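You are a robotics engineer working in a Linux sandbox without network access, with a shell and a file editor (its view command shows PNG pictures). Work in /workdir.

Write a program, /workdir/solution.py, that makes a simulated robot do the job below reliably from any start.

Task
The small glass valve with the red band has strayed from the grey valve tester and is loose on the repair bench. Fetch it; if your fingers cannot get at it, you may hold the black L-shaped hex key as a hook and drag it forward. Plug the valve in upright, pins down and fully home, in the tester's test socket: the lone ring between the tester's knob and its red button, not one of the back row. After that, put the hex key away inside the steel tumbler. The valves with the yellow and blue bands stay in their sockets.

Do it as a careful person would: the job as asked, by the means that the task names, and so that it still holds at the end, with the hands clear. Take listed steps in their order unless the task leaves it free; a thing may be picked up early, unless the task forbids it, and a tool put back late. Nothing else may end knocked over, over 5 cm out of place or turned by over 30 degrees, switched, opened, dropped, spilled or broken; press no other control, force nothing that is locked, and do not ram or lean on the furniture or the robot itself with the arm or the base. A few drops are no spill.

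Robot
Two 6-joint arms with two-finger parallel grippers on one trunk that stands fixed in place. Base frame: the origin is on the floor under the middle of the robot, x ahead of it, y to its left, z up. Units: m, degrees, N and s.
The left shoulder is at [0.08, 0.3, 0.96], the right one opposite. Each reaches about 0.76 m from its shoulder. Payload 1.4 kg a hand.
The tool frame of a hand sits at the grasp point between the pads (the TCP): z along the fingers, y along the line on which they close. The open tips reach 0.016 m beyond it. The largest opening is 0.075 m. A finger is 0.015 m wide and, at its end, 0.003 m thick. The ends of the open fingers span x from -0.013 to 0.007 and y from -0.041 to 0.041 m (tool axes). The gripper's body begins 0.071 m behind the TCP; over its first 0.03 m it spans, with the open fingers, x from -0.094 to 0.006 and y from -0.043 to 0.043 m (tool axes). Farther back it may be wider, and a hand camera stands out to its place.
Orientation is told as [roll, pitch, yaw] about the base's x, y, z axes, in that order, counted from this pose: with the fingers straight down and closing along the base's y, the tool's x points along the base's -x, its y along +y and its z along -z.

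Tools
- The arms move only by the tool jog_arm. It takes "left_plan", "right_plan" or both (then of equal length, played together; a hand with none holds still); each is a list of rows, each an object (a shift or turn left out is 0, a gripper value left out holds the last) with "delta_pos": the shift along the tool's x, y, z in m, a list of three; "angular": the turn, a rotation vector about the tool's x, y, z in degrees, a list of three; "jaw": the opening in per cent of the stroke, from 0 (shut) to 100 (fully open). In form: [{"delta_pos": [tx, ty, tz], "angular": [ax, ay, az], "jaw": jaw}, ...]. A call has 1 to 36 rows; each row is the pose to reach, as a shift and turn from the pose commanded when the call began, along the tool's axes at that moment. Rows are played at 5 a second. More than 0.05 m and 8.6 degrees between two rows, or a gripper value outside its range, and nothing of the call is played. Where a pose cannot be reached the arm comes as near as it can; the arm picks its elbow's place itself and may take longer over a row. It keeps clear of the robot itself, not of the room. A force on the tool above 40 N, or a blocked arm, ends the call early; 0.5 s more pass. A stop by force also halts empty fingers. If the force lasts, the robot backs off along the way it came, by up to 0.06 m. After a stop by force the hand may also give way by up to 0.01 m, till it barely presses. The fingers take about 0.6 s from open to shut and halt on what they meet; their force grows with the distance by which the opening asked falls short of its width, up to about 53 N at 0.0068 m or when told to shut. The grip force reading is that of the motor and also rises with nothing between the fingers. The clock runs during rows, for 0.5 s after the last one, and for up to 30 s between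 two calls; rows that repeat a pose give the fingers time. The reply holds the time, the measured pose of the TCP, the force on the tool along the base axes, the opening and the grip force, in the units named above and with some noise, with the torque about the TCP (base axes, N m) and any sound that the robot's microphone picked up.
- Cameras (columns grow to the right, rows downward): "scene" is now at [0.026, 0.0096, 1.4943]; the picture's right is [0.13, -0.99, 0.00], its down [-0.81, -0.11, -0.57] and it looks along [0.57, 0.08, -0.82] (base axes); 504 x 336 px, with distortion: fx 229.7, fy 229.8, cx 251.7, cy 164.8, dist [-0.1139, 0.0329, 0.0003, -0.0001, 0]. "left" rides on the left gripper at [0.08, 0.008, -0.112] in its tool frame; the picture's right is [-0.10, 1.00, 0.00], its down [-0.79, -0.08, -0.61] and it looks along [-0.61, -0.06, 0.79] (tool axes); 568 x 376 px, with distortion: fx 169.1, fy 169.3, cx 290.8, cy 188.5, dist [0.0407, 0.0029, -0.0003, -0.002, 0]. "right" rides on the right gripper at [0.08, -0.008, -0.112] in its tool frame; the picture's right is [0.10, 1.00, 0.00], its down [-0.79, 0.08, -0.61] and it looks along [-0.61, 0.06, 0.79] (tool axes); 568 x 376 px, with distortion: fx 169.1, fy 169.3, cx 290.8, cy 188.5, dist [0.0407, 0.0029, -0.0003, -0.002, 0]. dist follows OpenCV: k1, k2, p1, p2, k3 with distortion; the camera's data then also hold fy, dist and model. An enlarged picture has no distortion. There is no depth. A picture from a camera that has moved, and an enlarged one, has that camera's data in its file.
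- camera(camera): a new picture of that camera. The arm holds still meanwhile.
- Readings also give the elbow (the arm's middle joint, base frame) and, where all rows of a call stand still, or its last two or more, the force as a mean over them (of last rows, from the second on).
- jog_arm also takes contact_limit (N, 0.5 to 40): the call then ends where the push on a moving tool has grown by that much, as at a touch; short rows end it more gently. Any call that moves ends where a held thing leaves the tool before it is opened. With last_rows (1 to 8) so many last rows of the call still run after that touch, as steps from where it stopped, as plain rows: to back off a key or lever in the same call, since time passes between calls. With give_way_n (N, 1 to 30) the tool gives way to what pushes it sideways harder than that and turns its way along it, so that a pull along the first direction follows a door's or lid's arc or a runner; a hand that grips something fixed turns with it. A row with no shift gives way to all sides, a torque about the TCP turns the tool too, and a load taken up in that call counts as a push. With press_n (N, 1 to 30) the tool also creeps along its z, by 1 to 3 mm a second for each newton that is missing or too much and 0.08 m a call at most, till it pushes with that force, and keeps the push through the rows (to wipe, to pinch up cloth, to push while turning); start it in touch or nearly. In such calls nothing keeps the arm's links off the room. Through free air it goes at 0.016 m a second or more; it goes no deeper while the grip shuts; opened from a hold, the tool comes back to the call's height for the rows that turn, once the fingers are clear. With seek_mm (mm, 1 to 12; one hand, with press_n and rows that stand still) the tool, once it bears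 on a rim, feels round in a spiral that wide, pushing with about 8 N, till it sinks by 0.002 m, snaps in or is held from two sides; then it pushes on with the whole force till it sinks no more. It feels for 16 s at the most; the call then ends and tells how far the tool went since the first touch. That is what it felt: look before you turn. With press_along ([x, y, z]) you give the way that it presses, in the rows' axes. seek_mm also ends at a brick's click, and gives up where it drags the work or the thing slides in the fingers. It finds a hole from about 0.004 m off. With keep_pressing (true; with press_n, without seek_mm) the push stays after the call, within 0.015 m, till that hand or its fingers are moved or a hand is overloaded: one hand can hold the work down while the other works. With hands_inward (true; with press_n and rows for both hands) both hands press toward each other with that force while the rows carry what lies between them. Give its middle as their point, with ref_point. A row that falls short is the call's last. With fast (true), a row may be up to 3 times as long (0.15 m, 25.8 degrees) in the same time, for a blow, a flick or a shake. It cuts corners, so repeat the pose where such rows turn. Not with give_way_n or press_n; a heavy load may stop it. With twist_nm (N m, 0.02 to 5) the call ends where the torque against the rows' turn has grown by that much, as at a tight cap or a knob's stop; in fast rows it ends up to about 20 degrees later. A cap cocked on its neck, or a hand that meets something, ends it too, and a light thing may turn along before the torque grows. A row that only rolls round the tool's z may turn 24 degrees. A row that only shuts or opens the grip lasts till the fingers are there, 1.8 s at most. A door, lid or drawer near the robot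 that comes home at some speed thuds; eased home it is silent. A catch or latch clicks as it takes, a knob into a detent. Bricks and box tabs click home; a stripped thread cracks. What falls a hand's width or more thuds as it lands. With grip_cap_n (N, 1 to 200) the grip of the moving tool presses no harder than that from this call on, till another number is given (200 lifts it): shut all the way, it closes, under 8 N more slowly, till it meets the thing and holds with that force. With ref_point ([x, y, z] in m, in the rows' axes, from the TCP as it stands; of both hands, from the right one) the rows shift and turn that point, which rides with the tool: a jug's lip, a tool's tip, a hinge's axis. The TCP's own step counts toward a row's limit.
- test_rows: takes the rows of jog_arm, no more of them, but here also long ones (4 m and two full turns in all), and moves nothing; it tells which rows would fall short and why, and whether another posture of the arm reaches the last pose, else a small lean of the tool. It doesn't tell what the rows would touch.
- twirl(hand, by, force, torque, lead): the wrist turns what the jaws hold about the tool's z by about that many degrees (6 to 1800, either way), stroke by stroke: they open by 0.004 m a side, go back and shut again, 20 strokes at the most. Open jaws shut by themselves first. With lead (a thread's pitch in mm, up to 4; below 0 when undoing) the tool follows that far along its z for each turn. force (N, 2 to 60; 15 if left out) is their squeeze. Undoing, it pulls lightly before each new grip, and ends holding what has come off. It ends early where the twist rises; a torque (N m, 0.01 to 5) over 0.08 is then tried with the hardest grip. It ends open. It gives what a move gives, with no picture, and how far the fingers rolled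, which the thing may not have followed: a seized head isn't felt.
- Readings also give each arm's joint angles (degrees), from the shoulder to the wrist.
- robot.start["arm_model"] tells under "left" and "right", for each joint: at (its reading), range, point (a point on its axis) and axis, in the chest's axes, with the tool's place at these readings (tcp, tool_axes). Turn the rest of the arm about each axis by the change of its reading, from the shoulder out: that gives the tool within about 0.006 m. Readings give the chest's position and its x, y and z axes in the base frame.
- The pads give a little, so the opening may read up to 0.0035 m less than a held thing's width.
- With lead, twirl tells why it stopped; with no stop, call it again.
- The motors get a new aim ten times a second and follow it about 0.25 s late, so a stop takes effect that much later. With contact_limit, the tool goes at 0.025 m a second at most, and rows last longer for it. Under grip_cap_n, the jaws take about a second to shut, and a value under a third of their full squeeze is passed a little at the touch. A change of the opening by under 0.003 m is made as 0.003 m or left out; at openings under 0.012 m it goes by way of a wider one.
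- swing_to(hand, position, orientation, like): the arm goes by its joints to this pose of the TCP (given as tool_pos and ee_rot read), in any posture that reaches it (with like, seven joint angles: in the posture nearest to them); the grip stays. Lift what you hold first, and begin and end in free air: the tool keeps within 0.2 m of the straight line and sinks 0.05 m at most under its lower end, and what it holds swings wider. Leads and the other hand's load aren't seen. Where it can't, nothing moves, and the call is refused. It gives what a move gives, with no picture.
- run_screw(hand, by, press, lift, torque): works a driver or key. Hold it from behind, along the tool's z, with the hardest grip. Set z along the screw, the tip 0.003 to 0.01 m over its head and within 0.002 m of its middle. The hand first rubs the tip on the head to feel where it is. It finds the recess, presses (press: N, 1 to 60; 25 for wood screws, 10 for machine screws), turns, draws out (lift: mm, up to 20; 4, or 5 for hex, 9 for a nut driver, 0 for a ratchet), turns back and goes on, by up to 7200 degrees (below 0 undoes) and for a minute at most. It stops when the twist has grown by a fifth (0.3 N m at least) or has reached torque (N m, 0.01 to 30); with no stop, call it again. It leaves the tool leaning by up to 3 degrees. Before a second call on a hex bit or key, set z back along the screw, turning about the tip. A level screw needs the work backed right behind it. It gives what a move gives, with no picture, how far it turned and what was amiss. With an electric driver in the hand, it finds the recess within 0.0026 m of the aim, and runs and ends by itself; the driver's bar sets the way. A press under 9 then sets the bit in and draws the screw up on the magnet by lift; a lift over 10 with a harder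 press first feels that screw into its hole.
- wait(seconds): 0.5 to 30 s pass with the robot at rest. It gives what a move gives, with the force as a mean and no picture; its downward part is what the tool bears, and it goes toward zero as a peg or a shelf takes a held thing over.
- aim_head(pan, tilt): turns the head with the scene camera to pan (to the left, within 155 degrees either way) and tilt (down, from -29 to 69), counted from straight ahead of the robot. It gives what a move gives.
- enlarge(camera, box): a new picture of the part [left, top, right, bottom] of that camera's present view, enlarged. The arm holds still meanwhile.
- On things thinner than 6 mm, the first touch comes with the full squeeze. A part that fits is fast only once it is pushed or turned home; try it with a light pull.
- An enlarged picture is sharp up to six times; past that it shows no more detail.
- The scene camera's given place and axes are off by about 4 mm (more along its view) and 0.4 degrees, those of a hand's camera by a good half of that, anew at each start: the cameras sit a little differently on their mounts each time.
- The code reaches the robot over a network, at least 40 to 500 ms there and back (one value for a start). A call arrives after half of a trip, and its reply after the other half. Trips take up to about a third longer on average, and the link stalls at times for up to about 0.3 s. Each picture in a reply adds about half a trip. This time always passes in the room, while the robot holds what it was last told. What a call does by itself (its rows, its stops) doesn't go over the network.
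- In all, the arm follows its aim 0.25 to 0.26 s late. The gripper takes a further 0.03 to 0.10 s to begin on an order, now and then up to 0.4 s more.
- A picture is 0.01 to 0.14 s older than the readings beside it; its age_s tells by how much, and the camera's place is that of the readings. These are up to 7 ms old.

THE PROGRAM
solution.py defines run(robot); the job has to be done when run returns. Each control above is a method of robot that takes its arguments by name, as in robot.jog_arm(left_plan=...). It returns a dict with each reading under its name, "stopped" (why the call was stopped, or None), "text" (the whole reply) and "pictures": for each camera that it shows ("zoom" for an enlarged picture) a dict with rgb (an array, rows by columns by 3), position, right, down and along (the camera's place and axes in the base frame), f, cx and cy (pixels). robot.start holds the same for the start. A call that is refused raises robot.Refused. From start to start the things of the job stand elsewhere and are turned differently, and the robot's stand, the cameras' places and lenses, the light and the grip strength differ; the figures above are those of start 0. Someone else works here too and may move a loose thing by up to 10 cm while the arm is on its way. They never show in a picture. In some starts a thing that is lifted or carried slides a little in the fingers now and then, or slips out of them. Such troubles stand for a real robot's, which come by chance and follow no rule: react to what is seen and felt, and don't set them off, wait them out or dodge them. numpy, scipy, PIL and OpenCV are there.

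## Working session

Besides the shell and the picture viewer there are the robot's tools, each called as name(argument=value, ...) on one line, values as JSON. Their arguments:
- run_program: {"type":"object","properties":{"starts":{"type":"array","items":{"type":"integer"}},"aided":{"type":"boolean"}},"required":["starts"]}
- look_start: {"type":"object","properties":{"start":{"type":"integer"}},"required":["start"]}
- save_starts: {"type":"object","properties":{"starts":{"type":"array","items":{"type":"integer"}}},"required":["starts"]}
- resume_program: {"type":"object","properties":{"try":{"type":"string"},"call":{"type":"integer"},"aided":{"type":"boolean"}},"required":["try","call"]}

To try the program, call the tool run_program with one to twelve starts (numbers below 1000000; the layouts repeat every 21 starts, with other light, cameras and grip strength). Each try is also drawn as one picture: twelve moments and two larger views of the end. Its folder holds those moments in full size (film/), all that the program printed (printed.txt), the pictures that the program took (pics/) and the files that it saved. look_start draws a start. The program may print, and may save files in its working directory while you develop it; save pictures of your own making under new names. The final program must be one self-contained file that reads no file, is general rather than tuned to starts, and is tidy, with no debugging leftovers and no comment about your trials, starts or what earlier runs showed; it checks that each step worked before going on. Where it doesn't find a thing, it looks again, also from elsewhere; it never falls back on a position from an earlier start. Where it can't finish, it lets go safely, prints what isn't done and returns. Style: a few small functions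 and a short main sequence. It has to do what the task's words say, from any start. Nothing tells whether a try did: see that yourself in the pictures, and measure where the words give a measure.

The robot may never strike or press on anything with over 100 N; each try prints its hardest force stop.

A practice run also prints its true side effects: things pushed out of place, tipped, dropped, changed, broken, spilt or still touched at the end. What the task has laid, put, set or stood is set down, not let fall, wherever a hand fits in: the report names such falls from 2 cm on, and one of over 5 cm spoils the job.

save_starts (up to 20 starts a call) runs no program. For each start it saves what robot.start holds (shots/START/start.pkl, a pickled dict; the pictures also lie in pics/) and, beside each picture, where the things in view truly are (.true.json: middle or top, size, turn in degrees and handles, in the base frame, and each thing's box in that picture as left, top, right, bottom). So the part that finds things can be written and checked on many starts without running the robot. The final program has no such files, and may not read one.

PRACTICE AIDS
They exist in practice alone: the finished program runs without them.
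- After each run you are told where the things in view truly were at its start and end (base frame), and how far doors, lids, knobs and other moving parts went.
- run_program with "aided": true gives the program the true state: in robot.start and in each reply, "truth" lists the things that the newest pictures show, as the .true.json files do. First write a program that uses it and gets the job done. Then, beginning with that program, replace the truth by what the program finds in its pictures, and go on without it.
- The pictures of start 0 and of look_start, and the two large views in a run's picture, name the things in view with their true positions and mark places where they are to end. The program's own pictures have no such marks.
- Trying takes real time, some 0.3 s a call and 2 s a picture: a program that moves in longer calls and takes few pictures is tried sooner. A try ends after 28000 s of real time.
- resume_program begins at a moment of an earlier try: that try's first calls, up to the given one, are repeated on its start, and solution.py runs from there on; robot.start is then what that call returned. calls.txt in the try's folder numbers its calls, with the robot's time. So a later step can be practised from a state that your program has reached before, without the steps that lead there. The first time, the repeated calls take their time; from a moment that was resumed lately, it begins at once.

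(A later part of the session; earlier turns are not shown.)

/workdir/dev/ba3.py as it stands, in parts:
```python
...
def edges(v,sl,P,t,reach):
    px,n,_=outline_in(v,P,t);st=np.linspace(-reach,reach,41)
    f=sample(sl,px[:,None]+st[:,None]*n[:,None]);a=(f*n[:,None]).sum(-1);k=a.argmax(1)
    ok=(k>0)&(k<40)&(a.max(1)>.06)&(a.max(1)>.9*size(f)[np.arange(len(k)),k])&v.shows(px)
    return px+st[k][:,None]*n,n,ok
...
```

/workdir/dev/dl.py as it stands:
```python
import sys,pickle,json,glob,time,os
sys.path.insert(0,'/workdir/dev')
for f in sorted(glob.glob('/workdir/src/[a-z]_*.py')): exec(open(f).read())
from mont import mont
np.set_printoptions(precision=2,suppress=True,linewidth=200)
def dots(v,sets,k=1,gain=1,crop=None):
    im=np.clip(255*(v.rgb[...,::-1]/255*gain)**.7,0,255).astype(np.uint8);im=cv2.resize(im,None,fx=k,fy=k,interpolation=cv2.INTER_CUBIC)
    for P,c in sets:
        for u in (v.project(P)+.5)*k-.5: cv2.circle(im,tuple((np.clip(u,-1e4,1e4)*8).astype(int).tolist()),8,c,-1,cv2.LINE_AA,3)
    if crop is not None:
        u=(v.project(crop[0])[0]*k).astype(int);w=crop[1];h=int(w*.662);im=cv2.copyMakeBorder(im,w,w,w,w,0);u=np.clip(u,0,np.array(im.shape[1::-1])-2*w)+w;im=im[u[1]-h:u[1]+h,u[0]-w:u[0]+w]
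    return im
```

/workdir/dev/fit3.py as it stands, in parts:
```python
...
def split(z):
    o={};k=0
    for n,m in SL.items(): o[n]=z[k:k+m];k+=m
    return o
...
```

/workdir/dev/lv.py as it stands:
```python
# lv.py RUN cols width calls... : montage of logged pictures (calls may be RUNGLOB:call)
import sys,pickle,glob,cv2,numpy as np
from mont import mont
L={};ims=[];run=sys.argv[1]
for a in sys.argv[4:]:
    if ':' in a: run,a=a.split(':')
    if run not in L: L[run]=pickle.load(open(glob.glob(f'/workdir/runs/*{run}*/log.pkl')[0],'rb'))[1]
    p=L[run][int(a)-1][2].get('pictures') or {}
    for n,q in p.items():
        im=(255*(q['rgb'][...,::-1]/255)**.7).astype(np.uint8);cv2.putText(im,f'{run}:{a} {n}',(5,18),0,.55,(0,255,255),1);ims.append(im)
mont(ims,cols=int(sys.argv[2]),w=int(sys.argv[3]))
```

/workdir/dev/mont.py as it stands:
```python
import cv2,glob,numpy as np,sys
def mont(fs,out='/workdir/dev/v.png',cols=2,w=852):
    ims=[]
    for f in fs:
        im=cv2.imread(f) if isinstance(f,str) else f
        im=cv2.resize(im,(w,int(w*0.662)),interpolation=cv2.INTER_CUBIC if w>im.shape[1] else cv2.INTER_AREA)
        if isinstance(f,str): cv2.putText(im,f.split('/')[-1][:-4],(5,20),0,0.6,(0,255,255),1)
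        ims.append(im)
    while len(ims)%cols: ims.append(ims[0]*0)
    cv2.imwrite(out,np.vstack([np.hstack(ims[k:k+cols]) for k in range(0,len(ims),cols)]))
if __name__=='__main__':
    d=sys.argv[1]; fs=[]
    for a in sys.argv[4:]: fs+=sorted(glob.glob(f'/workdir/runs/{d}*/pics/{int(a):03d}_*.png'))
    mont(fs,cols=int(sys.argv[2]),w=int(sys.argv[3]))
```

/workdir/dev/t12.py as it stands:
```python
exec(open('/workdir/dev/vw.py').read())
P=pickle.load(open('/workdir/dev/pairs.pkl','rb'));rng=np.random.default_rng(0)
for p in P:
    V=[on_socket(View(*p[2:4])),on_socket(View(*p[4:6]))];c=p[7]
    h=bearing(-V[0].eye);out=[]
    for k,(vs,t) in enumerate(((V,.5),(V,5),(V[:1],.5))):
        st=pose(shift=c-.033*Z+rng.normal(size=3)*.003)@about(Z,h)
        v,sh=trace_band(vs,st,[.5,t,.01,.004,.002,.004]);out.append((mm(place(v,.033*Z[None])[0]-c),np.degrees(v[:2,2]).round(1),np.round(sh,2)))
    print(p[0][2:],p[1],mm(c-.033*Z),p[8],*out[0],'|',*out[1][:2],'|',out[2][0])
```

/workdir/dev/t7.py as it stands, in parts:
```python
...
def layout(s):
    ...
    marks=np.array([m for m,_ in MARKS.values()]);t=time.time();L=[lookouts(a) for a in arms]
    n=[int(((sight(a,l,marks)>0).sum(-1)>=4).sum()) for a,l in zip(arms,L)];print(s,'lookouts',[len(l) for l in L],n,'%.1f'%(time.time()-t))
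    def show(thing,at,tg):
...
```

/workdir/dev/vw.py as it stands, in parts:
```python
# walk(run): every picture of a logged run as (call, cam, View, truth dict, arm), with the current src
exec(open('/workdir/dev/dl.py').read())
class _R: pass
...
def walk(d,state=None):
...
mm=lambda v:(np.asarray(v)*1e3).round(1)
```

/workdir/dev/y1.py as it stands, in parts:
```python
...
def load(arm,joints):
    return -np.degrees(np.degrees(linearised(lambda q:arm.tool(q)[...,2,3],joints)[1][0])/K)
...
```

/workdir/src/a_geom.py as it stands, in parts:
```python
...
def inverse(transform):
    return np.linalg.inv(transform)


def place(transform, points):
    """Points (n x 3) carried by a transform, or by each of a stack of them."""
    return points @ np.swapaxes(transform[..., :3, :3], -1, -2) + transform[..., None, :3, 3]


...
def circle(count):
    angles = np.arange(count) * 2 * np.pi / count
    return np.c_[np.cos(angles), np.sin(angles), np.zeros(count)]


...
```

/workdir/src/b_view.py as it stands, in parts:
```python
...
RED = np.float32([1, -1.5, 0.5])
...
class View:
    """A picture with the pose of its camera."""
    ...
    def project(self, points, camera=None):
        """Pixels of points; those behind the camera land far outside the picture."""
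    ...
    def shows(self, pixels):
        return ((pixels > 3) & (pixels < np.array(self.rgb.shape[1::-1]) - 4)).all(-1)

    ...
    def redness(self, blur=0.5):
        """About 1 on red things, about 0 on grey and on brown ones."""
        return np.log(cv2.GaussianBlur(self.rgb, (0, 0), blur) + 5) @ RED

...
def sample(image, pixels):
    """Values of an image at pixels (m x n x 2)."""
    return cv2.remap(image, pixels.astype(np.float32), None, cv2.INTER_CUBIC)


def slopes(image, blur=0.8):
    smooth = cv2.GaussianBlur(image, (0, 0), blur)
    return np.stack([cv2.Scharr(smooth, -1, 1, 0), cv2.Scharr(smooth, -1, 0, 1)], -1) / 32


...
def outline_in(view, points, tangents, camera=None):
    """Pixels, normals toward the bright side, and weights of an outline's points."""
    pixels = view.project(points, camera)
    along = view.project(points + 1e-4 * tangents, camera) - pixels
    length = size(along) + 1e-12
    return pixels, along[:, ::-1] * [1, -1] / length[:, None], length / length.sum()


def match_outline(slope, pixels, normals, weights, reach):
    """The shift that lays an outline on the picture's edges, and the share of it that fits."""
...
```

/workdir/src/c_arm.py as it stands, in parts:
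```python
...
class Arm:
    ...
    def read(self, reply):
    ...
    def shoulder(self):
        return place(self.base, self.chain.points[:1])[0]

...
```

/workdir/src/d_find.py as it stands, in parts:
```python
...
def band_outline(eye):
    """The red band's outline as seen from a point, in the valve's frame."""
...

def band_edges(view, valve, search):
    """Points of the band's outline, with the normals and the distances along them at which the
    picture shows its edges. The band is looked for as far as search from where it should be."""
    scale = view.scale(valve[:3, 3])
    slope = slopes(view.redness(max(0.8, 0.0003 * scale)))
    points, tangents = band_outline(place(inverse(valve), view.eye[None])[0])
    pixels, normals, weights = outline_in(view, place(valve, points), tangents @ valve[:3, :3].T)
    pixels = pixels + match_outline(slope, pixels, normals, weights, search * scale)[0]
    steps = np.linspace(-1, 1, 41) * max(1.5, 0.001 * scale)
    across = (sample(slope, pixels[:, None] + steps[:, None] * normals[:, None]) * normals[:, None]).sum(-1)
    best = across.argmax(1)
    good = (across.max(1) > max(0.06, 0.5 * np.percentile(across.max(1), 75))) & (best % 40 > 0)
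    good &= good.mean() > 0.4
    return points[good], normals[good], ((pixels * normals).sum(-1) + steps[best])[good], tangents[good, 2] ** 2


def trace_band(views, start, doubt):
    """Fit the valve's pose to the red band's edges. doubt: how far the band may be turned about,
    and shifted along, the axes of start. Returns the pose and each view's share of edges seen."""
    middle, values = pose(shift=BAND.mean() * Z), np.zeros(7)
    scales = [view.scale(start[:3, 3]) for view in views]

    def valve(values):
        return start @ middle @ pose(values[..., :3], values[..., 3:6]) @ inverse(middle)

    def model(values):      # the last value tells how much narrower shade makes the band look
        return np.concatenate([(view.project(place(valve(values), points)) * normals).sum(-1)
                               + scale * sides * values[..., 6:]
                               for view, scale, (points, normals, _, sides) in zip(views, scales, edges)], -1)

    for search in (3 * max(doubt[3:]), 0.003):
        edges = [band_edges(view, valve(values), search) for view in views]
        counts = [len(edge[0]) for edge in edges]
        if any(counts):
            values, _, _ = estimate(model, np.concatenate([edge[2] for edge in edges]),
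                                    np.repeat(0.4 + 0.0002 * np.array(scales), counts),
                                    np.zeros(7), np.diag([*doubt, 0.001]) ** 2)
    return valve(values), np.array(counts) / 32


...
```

View /workdir/dev/v.png

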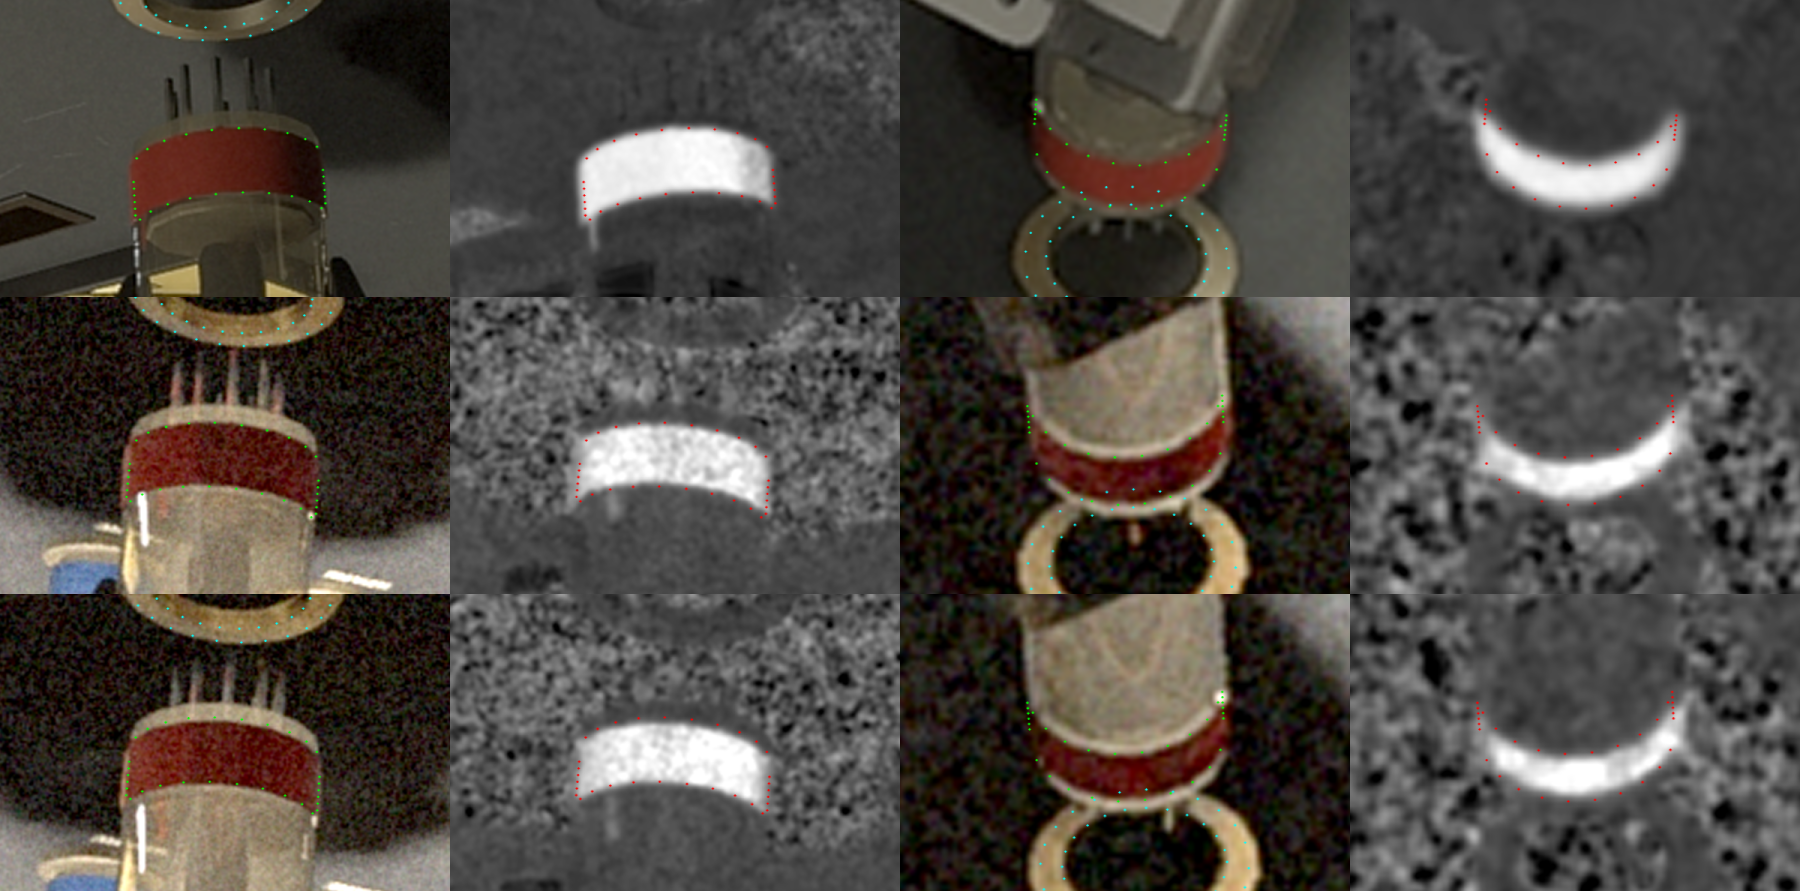

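```bash
cd /workdir; python3 - <<'E'
s=open('src/d_find.py').read()
s=s.replace('''    slope = slopes(view.redness(max(0.8, 0.0003 * scale)))
''','''    red = cv2.GaussianBlur(view.rgb @ RED, (0, 0), max(0.8, 0.0003 * scale))
    slope = slopes(red / max(5, np.percentile(red, 99.9)))
''').replace("max(0.06, 0.5 * np.percentile","max(0.04, 0.5 * np.percentile").replace("np.linspace(-1, 1, 41) * max(1.5, 0.001 * scale)","np.linspace(-1, 1, 41) * max(2, 0.001 * scale)")
open('src/d_find.py','w').write(s)
E
sed -i 's/^for p in P:/for p in P:\n    if p[8]>15: continue/' dev/t12.py; python3 dev/t12.py
```

```text
6_start3 42 [-2.  1. 15.] 0 [ 0.4 -0.1 -0.2] [ 0.  -0.1] [0.62 0.66] | [ 0.5 -0.1 -0.3] [ 0.3 -0.3] | [-0.  -0.2 -0.1]
6_start3 53 [-1.  1.  8.] 2 [0.1 0.4 0.2] [ 0.1 -0. ] [0.62 0.59] | [ 0.6  0.2 -0.1] [ 1.3 -0.8] | [-1.5  1.2  0.9]
6_start8 42 [-3.  0. 16.] 1 [ 0.2 -0.6 -0.3] [-0.  -0.1] [0.69 0.56] | [ 0.3 -0.6 -0.3] [ 0.2 -0.1] | [ 0.5 -0.9 -0.4]
6_start8 75 [-5.  0. 15.] 0 [ 0.7 -0.   0. ] [-0.  -0.1] [0.69 0.59] | [ 0.8 -0.  -0. ] [ 0.1 -0.2] | [ 0.5 -0.2  0.1]
6_start8 85 [-2. -1. 13.] 1 [ 0.3 -0.2  0.3] [ 0.1 -0.1] [0.69 0.59] | [ 0.7 -0.2  0.1] [ 1.  -0.5] | [-0.5 -0.   0.6]
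6_start11 76 [-2.  0. 14.] 2 [-0.  -0.1 -0.2] [-0.1  0.4] [1. 0.] | [ 5.4  2.  -2.6] [3.1 1.7] | [-0.3 -0.2 -0. ]
6_start11 108 [ 0.  1. 13.] 0 [ 1.   0.2 -0.1] [-0.1  0.1] [0.97 0.  ] | [ 2.5  0.8 -0.8] [0.5 0.3] | [0.6 0.  0.1]
6_start11 119 [-3. -2. 11.] 3 [-2.7 -0.9  1.3] [0.1 0. ] [0.91 0.  ] | [ 2.6  1.2 -1.3] [3.6 1.4] | [-4.  -1.3  1.8]
6_start11 130 [-2. -1. 10.] 11 [-8.  -2.9  4.6] [0.4 0.2] [0.84 0.  ] | [0.5 0.5 0.3] [8.9 3.5] | [-7.7 -2.7  4.4]
6_start11 140 [-2.  1. 14.] 11 [-7.8 -3.1  3.8] [0.5 0.2] [0.84 0.  ] | [ 2.1  0.7 -1.1] [10.5  4.1] | [-7.6 -3.   3.7]
6_start14 42 [-3. -1. 16.] 1 [-0.1  0.2 -0.1] [-0.  -0.2] [0.69 0.62] | [ 0.   0.2 -0.1] [ 0.  -0.2] | [ 0.8 -0.4 -0.4]
6_start14 53 [-2.  0. 12.] 2 [-0.1  0.4  0.2] [ 0.1 -0.1] [0.69 0.62] | [ 0.4  0.3 -0.1] [ 1.3 -0.5] | [-1.9  1.   0.9]
6_start14 64 [-1.  0. 12.] 4 [-1.3  0.1  0.4] [ 0.3 -0.2] [0.69 0.66] | [-0.  -0.1 -0.3] [ 3.5 -1.4] | [-3.   0.6  1. ]
6_start14 74 [-1.  1. 13.] 5 [-1.9  0.1  1.4] [ 0.5 -0.1] [0.69 0.59] | [-0.3 -0.1  0.5] [ 4.7 -1.7] | [-5.6  1.4  2.7]
6_start14 108 [-3. -2. 11.] 1 [ 0.6 -0.4  0.5] [ 0.1 -0.1] [0.69 0.62] | [ 0.9 -0.5  0.3] [ 1.  -0.4] | [-1.   0.1  1.1]
8_start14 8 [-1.  1.  7.] 1 [-0.1 -0.3  0.6] [ 0.  -0.2] [0.69 0.62] | [ 0.1 -0.3  0.5] [ 0.7 -0.4] | [-1.  -0.1  0.9]
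8_start14 25 [0. 0. 7.] 3 [-0.7 -0.1  0.7] [ 0.3 -0. ] [0.69 0.62] | [ 0.1 -0.2  0.3] [ 2.5 -0.9] | [-2.2  0.5  1.3]
8_start14 44 [-3.  0.  9.] 3 [-0.8 -0.3  0.8] [0.3 0. ] [0.69 0.62] | [ 0.1 -0.5  0.3] [ 2.7 -0.8] | [-4.7  1.3  2.4]
8_start14 65 [-2.  2.  7.] 3 [-0.8 -0.1  1. ] [ 0.3 -0.1] [0.69 0.62] | [ 0.3 -0.3  0.4] [ 3.2 -1.2] | [-2.8  0.5  1.8]
8_start14 82 [ 2.  0. 10.] 4 [-1.4 -0.1  0.9] [ 0.5 -0. ] [0.69 0.62] | [-0.1 -0.4  0.2] [ 4.1 -1.3] | [-2.8  0.2  1.4]
9_start14 7 [-1.  1.  4.] 1 [ 0.2 -0.5  0.1] [ 0.1 -0.1] [0.69 0.62] | [ 0.4 -0.5 -0. ] [ 0.8 -0.4] | [-1.7  0.2  0.8]
9_start14 14 [-1.  0. -5.] 1 [ 0.6 -0.1  0.4] [-0.2 -0.1] [0.69 0.62] | [0.2 0.  0.5] [-1.4  0.4] | [ 3.1 -1.3 -0.5]
0_start14 7 [-1.  0. 10.] 1 [ 0.3 -0.  -0.1] [-0.1 -0.1] [0.69 0.66] | [0.  0.1 0. ] [-0.9  0.3] | [ 1.1 -0.5 -0.4]
1_start14 7 [ 0.  2. 10.] 0 [ 0.4 -0.2 -0.6] [-0.1 -0.1] [0.69 0.66] | [ 0.4 -0.1 -0.6] [-0.3 -0.1] | [ 0.8 -0.5 -0.7]
1_start14 16 [-1.  0. -5.] 1 [0.8 0.2 0.4] [-0.2  0.2] [0.69 0.62] | [0.2 0.3 0.6] [-1.7  0.8] | [1.1 0.1 0.3]
1_start14 25 [-1. -1.  9.] 2 [ 1.1  0.2 -0.3] [-0.1  0.1] [0.69 0.72] | [ 0.5  0.2 -0.1] [-1.4  0.7] | [-0.4  0.7  0.2]
1_start14 34 [ 0.  0. -5.] 0 [-0.2 -0.   0.4] [-0.1  0.1] [0.69 0.62] | [-0.6  0.   0.6] [-1.2  0.6] | [ 0.8 -0.5 -0. ]
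1_start14 44 [-1.  0. 12.] 1 [ 0.5 -0.3 -0.1] [-0.   0.1] [0.69 0.66] | [ 0.3 -0.2 -0.1] [-0.4  0.2] | [-0.5  0.   0.2]
1_start14 53 [ 0.  0. -5.] 0 [0.1 0.1 0.2] [-0.1  0.2] [0.69 0.62] | [-0.5  0.2  0.5] [-1.7  0.8] | [-0.5  0.6  0.4]
1_start14 62 [-1.  0. 12.] 1 [ 0.4 -0.5  0.1] [0.  0.1] [0.69 0.66] | [ 0.5 -0.5  0.1] [0.2 0. ] | [ 0.3 -0.5  0.2]
1_start14 71 [ 0.  0. -5.] 0 [0.2 0.1 0.2] [-0.1  0.1] [0.69 0.66] | [-0.4  0.2  0.4] [-1.4  0.7] | [ 0.8 -0.2 -0.1]
```

```bash
cd /workdir; python3 - <<'E'
s=open('src/d_find.py').read()
a=s.index('def band_edges');b=s.index('def trace_band')
s=s[:a]+'''def band_edges(view, valve, search):
    """Points of the band's outline, with the normals and the distances along them at which the
    picture shows its edges. The band is looked for as far as search from where it should be."""
    scale = view.scale(valve[:3, 3])
    points, tangents = band_outline(place(inverse(valve), view.eye[None])[0])
    pixels, normals, weights = outline_in(view, place(valve, points), tangents @ valve[:3, :3].T)
    red = cv2.GaussianBlur(view.rgb @ RED, (0, 0), max(0.8, 0.0003 * scale))
    slope = slopes(red / sample(red, pixels + search * scale * circle(8)[:, None, :2]).max(initial=5))
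    pixels = pixels + match_outline(slope, pixels, normals, weights, search * scale)[0]
    steps = np.linspace(-1, 1, 41) * max(2, 0.001 * scale)
    across = (sample(slope, pixels[:, None] + steps[:, None] * normals[:, None]) * normals[:, None]).sum(-1)
    best = across.argmax(1)
    good = (across.max(1) > max(0.04, 0.35 * np.percentile(across.max(1), 75))) & (best % 40 > 0)
    good &= good.mean() > 0.4
    return points[good], normals[good], ((pixels * normals).sum(-1) + steps[best])[good], tangents[good, 2] ** 2


'''+s[b:]
open('src/d_find.py','w').write(s)
E
sed -i 's/((V,.5),(V,5),(V\[:1\],.5))/((V,1.5),(V,5),(V[:1],1))/' dev/t12.py; python3 dev/t12.py
```

```text
6_start3 42 [-2.  1. 15.] 0 [ 0.3 -0.  -0.2] [-0.1 -0.1] [0.66 0.72] | [ 0.3 -0.  -0.2] [-0.1 -0. ] | [ 0.1 -0.3 -0.2]
6_start3 53 [-1.  1.  8.] 2 [0.3 0.4 0.1] [ 0.6 -0.3] [0.66 0.72] | [ 0.6  0.2 -0.1] [ 1.2 -0.8] | [-1.6  1.3  0.9]
6_start8 42 [-3.  0. 16.] 1 [ 0.3 -0.6 -0.3] [-0.  -0.1] [0.72 0.62] | [ 0.2 -0.6 -0.3] [-0.  -0.1] | [ 0.8 -1.  -0.5]
6_start8 75 [-5.  0. 15.] 0 [ 0.7  0.  -0. ] [ 0.1 -0.2] [0.69 0.72] | [0.7 0.1 0. ] [ 0.1 -0.2] | [ 0.4 -0.2  0.1]
6_start8 85 [-2. -1. 13.] 1 [ 0.3 -0.1  0.3] [ 0.2 -0.2] [0.72 0.75] | [ 0.5 -0.2  0.2] [ 0.7 -0.3] | [-0.3 -0.1  0.5]
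6_start11 76 [-2.  0. 14.] 2 [-0.4 -0.3  0. ] [-0.7  0.2] [1.   0.91] | [-0.4 -0.3  0. ] [-0.9  0.2] | [-0.5 -0.3  0.1]
6_start11 108 [ 0.  1. 13.] 0 [-0.7 -0.3  0.7] [-0.8  0.1] [0.97 0.72] | [-0.8 -0.4  0.7] [-1.2 -0. ] | [ 0.3 -0.1  0.2]
6_start11 119 [-3. -2. 11.] 3 [-0.8 -0.   0.3] [1.1 0.6] [0.97 0.72] | [-0.6  0.1  0.2] [1.7 0.7] | [-3.9 -1.3  1.8]
6_start11 130 [-2. -1. 10.] 11 [-2.2 -0.6  1.8] [4.2 1.9] [0.97 0.81] | [-1.4 -0.3  1.3] [6.8 2.8] | [-6.2 -2.2  3.7]
6_start11 140 [-2.  1. 14.] 11 [-1.  -0.4  0.6] [5.4 2.3] [1.   0.88] | [ 0.1 -0.  -0.1] [8.8 3.5] | [-6.1 -2.4  3.1]
6_start14 42 [-3. -1. 16.] 1 [-0.   0.2 -0.1] [-0.1 -0.3] [0.75 0.75] | [-0.1  0.2 -0. ] [-0.2 -0.2] | [ 0.9 -0.4 -0.5]
6_start14 53 [-2.  0. 12.] 2 [0.1 0.5 0.1] [ 0.7 -0.4] [0.72 0.78] | [ 0.3  0.4 -0. ] [ 1.1 -0.5] | [-1.8  1.   0.8]
6_start14 64 [-1.  0. 12.] 4 [-0.7  0.1  0.1] [ 1.7 -0.6] [0.72 0.78] | [-0.3 -0.1 -0.1] [ 2.9 -1. ] | [-3.2  0.8  1.1]
6_start14 74 [-1.  1. 13.] 5 [-1.   0.   0.9] [ 2.7 -0.9] [0.72 0.75] | [-0.3 -0.2  0.5] [ 4.6 -1.6] | [-5.6  1.6  2.7]
6_start14 108 [-3. -2. 11.] 1 [ 0.7 -0.5  0.4] [ 0.4 -0.1] [0.72 0.75] | [ 0.8 -0.5  0.4] [ 0.6 -0.2] | [-0.8 -0.   1. ]
8_start14 8 [-1.  1.  7.] 1 [-0.1 -0.2  0.6] [ 0.1 -0.2] [0.72 0.75] | [-0.1 -0.2  0.6] [ 0.2 -0.2] | [-0.7 -0.3  0.8]
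8_start14 25 [0. 0. 7.] 3 [-0.2 -0.1  0.5] [ 1.5 -0.5] [0.72 0.75] | [ 0.1 -0.2  0.3] [ 2.4 -0.9] | [-2.5  0.7  1.4]
8_start14 44 [-3.  0.  9.] 3 [-0.4 -0.3  0.6] [ 1.3 -0.3] [0.69 0.78] | [-0.  -0.5  0.4] [ 2.3 -0.6] | [-4.4  1.2  2.3]
8_start14 65 [-2.  2.  7.] 3 [-0.4 -0.2  0.8] [ 1.4 -0.5] [0.72 0.75] | [ 0.2 -0.2  0.5] [ 2.9 -1.2] | [-2.5  0.4  1.6]
8_start14 82 [ 2.  0. 10.] 4 [-0.8 -0.2  0.6] [ 2.1 -0.6] [0.72 0.75] | [-0.3 -0.3  0.3] [ 3.6 -1.1] | [-3.   0.4  1.4]
9_start14 7 [-1.  1.  4.] 1 [ 0.3 -0.4  0. ] [ 0.3 -0.3] [0.69 0.75] | [ 0.4 -0.5 -0. ] [ 0.7 -0.4] | [-1.7  0.2  0.8]
9_start14 14 [-1.  0. -5.] 1 [ 0.3 -0.   0.5] [-0.9  0.2] [0.69 0.62] | [0.1 0.  0.6] [-1.5  0.4] | [ 3.3 -1.4 -0.6]
0_start14 7 [-1.  0. 10.] 1 [ 0.2  0.1 -0. ] [-0.6  0.1] [0.72 0.72] | [-0.   0.1  0.1] [-1.1  0.4] | [ 1.  -0.5 -0.3]
1_start14 7 [ 0.  2. 10.] 0 [ 0.3 -0.1 -0.5] [-0.5  0.1] [0.72 0.78] | [ 0.3 -0.1 -0.5] [-0.7  0.1] | [ 0.8 -0.5 -0.7]
1_start14 16 [-1.  0. -5.] 1 [0.4 0.3 0.5] [-1.1  0.6] [0.69 0.72] | [0.2 0.3 0.6] [-1.7  0.8] | [1.  0.2 0.3]
1_start14 25 [-1. -1.  9.] 2 [ 0.7  0.2 -0.2] [-1.   0.5] [0.72 0.78] | [ 0.4  0.3 -0. ] [-1.7  0.7] | [-0.7  0.8  0.4]
1_start14 34 [ 0.  0. -5.] 0 [-0.3  0.   0.4] [-0.6  0.3] [0.69 0.75] | [-0.6  0.1  0.6] [-1.4  0.6] | [ 0.7 -0.4  0. ]
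1_start14 44 [-1.  0. 12.] 1 [ 0.3 -0.2 -0. ] [-0.5  0.4] [0.69 0.78] | [ 0.1 -0.2  0. ] [-0.8  0.4] | [-0.7  0.1  0.3]
1_start14 53 [ 0.  0. -5.] 0 [0.1 0.1 0.2] [-0.8  0.5] [0.72 0.72] | [-0.2  0.2  0.3] [-1.4  0.7] | [-0.4  0.5  0.4]
1_start14 62 [-1.  0. 12.] 1 [ 0.3 -0.5  0.2] [-0.2  0.2] [0.69 0.75] | [ 0.4 -0.5  0.2] [-0.2  0.2] | [ 0.3 -0.5  0.2]
1_start14 71 [ 0.  0. -5.] 0 [0.  0.1 0.2] [-0.6  0.4] [0.69 0.75] | [-0.3  0.2  0.4] [-1.3  0.7] | [ 0.8 -0.1 -0.1]
```

```bash
cd /workdir
cat > dev/mkv.py <<'E'
# cache of views in which the valve stands on the bench
exec(open('/workdir/dev/vw.py').read())
out=[]
for d in sys.argv[1:]:
    for i,tag,v,tr,a in walk(d):
        if 'valve' in tr and not(a and a.opening<.03):
            out.append((d,i,tag,v.picture,v.pose,tr['valve'][0],tr['valve'][1]['tilt'],tr['valve'][2]))
pickle.dump(out,open('/workdir/dev/valves.pkl','wb'))
for o in out:
    v=View(o[3],o[4])
    if v.shows(v.project(o[5]))[0] and o[5][2]<0: print(o[0],o[1],o[2],mm(o[5]),o[6],mm(v.eye).round(),round(v.scale(o[5])/1e3,2))
E
python3 dev/mkv.py 015_start1 016_start11 016_start14 016_start3 016_start8 016_start4 | awk '$NF>0.8' | head -70
```

```text
015_start1 34 scene* [ 74. 260. -37.] 0 [-595.  -64.  601.] 0.92
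015_start1 38 scene* [ 74. 260. -37.] 0 [-595.  -64.  601.] 0.92
015_start1 40 scene* [ 74. 260. -37.] 0 [-595.  -64.  601.] 0.95
015_start1 78 right* [ 74. 260. -37.] 0 [-82. -57. 215.] 2.4
015_start1 83 left* [ 74. 260. -37.] 0 [-11. 137. 152.] 4.03
016_start11 8 scene* [ 74. 260. -37.] 0 [-607.  122.  601.] 0.88
016_start11 12 scene* [ 74. 260. -37.] 0 [-607.  122.  601.] 0.88
016_start11 13 scene* [ 74. 260. -37.] 0 [-607.  122.  601.] 1.45
016_start11 28 left* [ 74. 260. -37.] 0 [-65. 182. 130.] 2.94
016_start14 8 scene* [ 74. 260. -37.] 0 [-603.  -28.  612.] 0.91
016_start14 12 scene* [ 74. 260. -37.] 0 [-603.  -28.  612.] 0.91
016_start14 13 scene* [ 74. 260. -37.] 0 [-603.  -28.  612.] 1.72
016_start14 28 left* [ 74. 260. -37.] 0 [ -6. 136. 160.] 2.89
016_start3 8 scene* [ 74. 260. -37.] 0 [-586.    4.  625.] 0.9
016_start3 12 scene* [ 74. 260. -37.] 0 [-586.    4.  625.] 0.9
016_start3 13 scene* [ 74. 260. -37.] 0 [-586.    4.  625.] 1.48
016_start3 28 left* [ 74. 260. -37.] 0 [-20. 148. 155.] 2.89
016_start8 6 scene* [ 74. 260. -37.] 0 [-586. -115.  623.] 0.93
016_start8 8 scene* [ 74. 260. -37.] 0 [-586. -115.  623.] 0.88
016_start8 12 scene* [ 74. 260. -37.] 0 [-586. -115.  623.] 0.88
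016_start8 13 scene* [ 74. 260. -37.] 0 [-586. -115.  623.] 1.25
016_start8 28 left* [ 74. 260. -37.] 0 [-11. 134. 157.] 2.9
016_start4 11 scene* [ 74. 260. -37.] 0 [-630.  -26.  636.] 0.89
016_start4 15 scene* [ 74. 260. -37.] 0 [-630.  -26.  636.] 0.89
```

```bash
cd /workdir; cat > dev/t14.py <<'E'
exec(open('/workdir/dev/dl.py').read())
O=pickle.load(open('/workdir/dev/valves.pkl','rb'));ims=[]
for o in O:
    if (o[0][4:],o[1]) in [('start11',13),('start14',13),('start3',13),('start8',13),('start4',15),('start11',28),('start14',28),('start3',28),('start8',28),('start1',83),('start1',78),('start1',40)]:
        v=View(o[3],o[4]);k=220/(.06*v.scale(o[5]))
        im=dots(v,[],k=k,gain=2 if '11' in o[0] else 1,crop=(o[5][None],220)).copy();cv2.putText(im,f'{o[0]}:{o[1]} {o[2]}',(5,18),0,.55,(0,255,255),1);ims.append(im)
mont(ims,cols=4,w=440)
E
python3 dev/t14.py
```

```text
(no output)
```

View /workdir/dev/v.png

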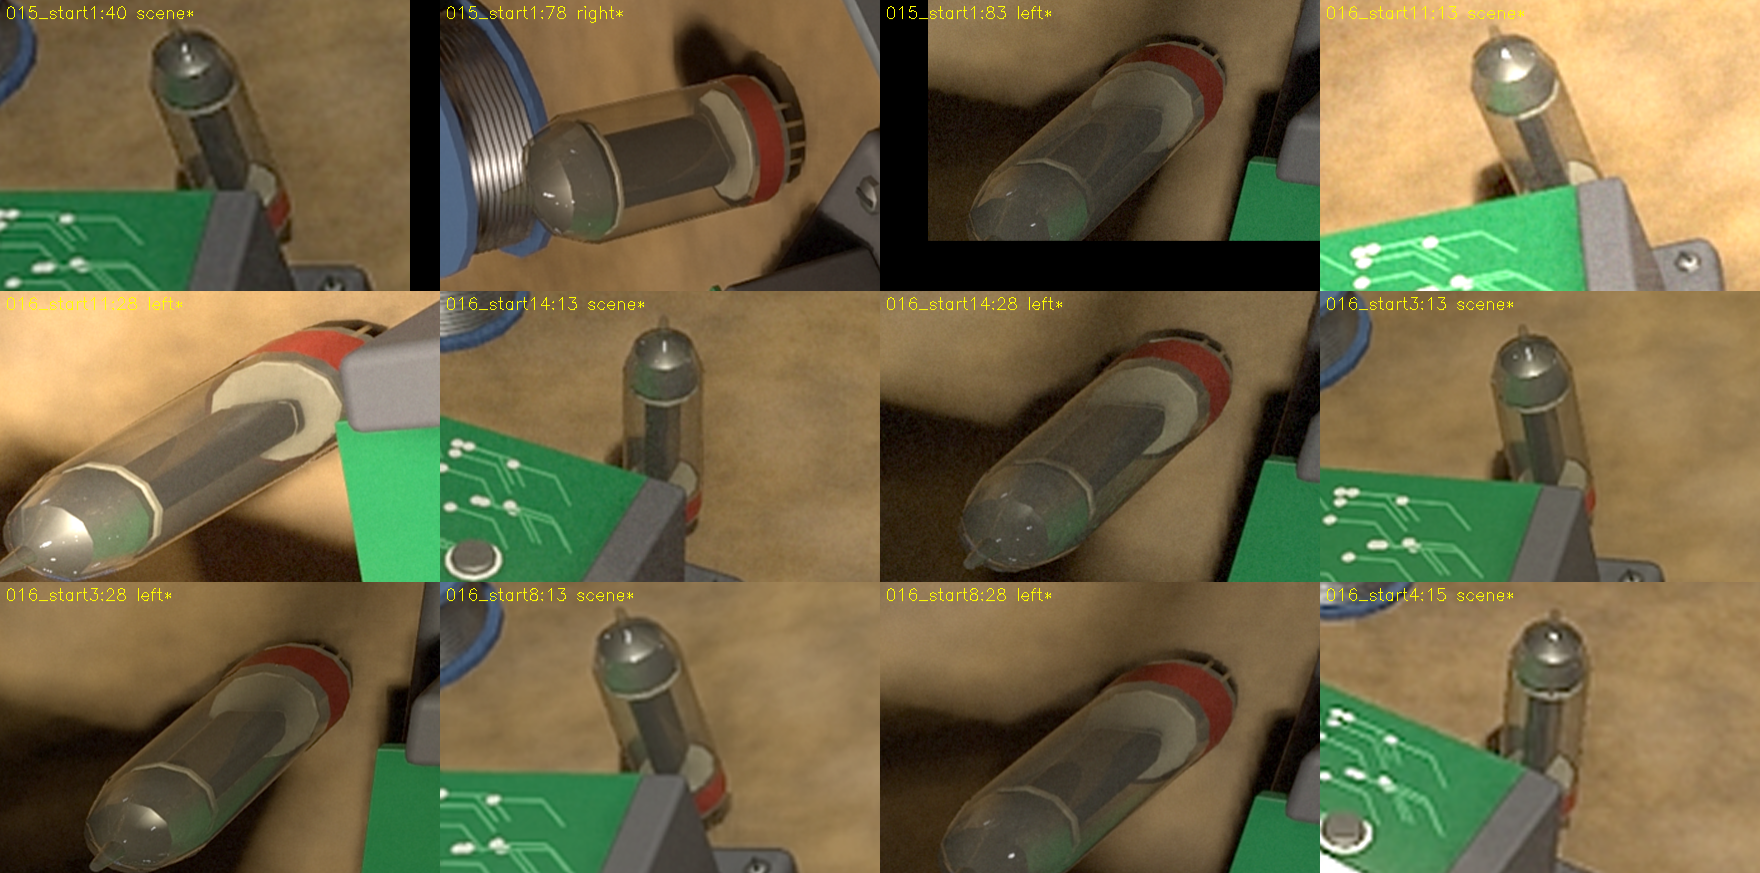

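```bash
cd /workdir; sed -i 's/(sight(a,l,marks)>0)/in_sight(a,l,marks)/' dev/t7.py; cat > dev/t15.py <<'E'
exec(open('/workdir/dev/t7.py').read().split("if __name__")[0])
for s in [0,1,44]+list(range(3,21)):
    r,arms,T,S=layout(s);I=inverse(S)
    f=lambda n:(place(I,np.array([T[n]['centre']]))[0]*1e3).round().astype(int)[:2] if n in T else None
    print(s,'key',f('hex key'),round((T['hex key']['yaw']-T['banded valve']['yaw'])%360) if 'hex key' in T else '','tum',f('steel tumbler'),'shoulders',[(a.shoulder()*1e3).round().astype(int)[:2].tolist() for a in arms])
print({n:((place(I,np.array([t['centre']]))[0]*1e3).round().astype(int).tolist(),(np.array(t['size'])*1e3).round().astype(int).tolist()) for n,t in T.items()})
E
python3 dev/t15.py
```

```text
0 key [-117  221] 118 tum [-102  -89] shoulders [[-566, 240], [-566, -360]]
1 key [-96 156] 105 tum [ -99 -128] shoulders [[-566, 240], [-566, -360]]
44 key [-103  217] 244 tum [ -46 -276] shoulders [[-371, 160], [-796, -265]]
3 key [-77 202] 209 tum [-102 -140] shoulders [[-566, 290], [-566, -310]]
4 key [-115  252] 78 tum [ -77 -293] shoulders [[-422, 60], [-846, -364]]
5 key [-90 207] 318 tum [-117  -74] shoulders [[-566, 240], [-566, -360]]
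6 key [-87 281] 290 tum [-113 -134] shoulders [[-422, 110], [-846, -315]]
7 key [-126  199] 80 tum [-115 -175] shoulders [[-566, 240], [-566, -360]]
8 key [-101  313] 344 tum [ -92 -296] shoulders [[-566, 190], [-566, -410]]
9 key [-82 133] 249 tum [ -95 -119] shoulders [[-566, 240], [-566, -360]]
10 key [-59 289] 84 tum [-111 -301] shoulders [[-566, 290], [-566, -310]]
11 key [-124  215] 68 tum [ -99 -112] shoulders [[-566, 440], [-566, -160]]
12 key [-115  163] 63 tum [-114 -296] shoulders [[-566, 240], [-566, -360]]
13 key [-107  107] 296 tum [-112 -111] shoulders [[-566, 340], [-566, -260]]
14 key [-67 344] 84 tum [ -96 -143] shoulders [[-566, 240], [-566, -360]]
15 key [-110  208] 146 tum [-96 -96] shoulders [[-566, 290], [-566, -310]]
16 key [-77 339] 241 tum [-96 -49] shoulders [[-566, 340], [-566, -260]]
17 key [-110  293] 335 tum [-100 -142] shoulders [[-566, 290], [-566, -310]]
18 key [-52 225] 275 tum [ -94 -244] shoulders [[-566, 240], [-566, -360]]
19 key [-82 231] 34 tum [-100 -123] shoulders [[-566, 440], [-566, -160]]
20 key [-104  109] 42 tum [-107 -183] shoulders [[-566, 240], [-566, -360]]Traceback (most recent call last):
  File "/workdir/dev/t15.py", line 6, in <module>
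    print({n:((place(I,np.array([t['centre']]))[0]*1e3).round().astype(int).tolist(),(np.array(t['size'])*1e3).round().astype(int).tolist()) for n,t in T.items()})
                                                                                               ~^^^^^^^^
KeyError: 'size'
```

```bash
cd /workdir; python3 dev/lv.py 016_start14 2 900 8 12; ls runs/016_start14 runs/016_start14/film | head -30
```

```text
runs/016_start14:
calls.txt
film
film.png
log.pkl
pics
printed.txt
solution.py
views.pkl

runs/016_start14/film:
00_0s.png
01_14s.png
02_35s.png
03_62s.png
04_85s.png
05_111s.png
06_146s.png
07_180s.png
08_231s.png
09_275s.png
10_314s.png
11_345s.png
```

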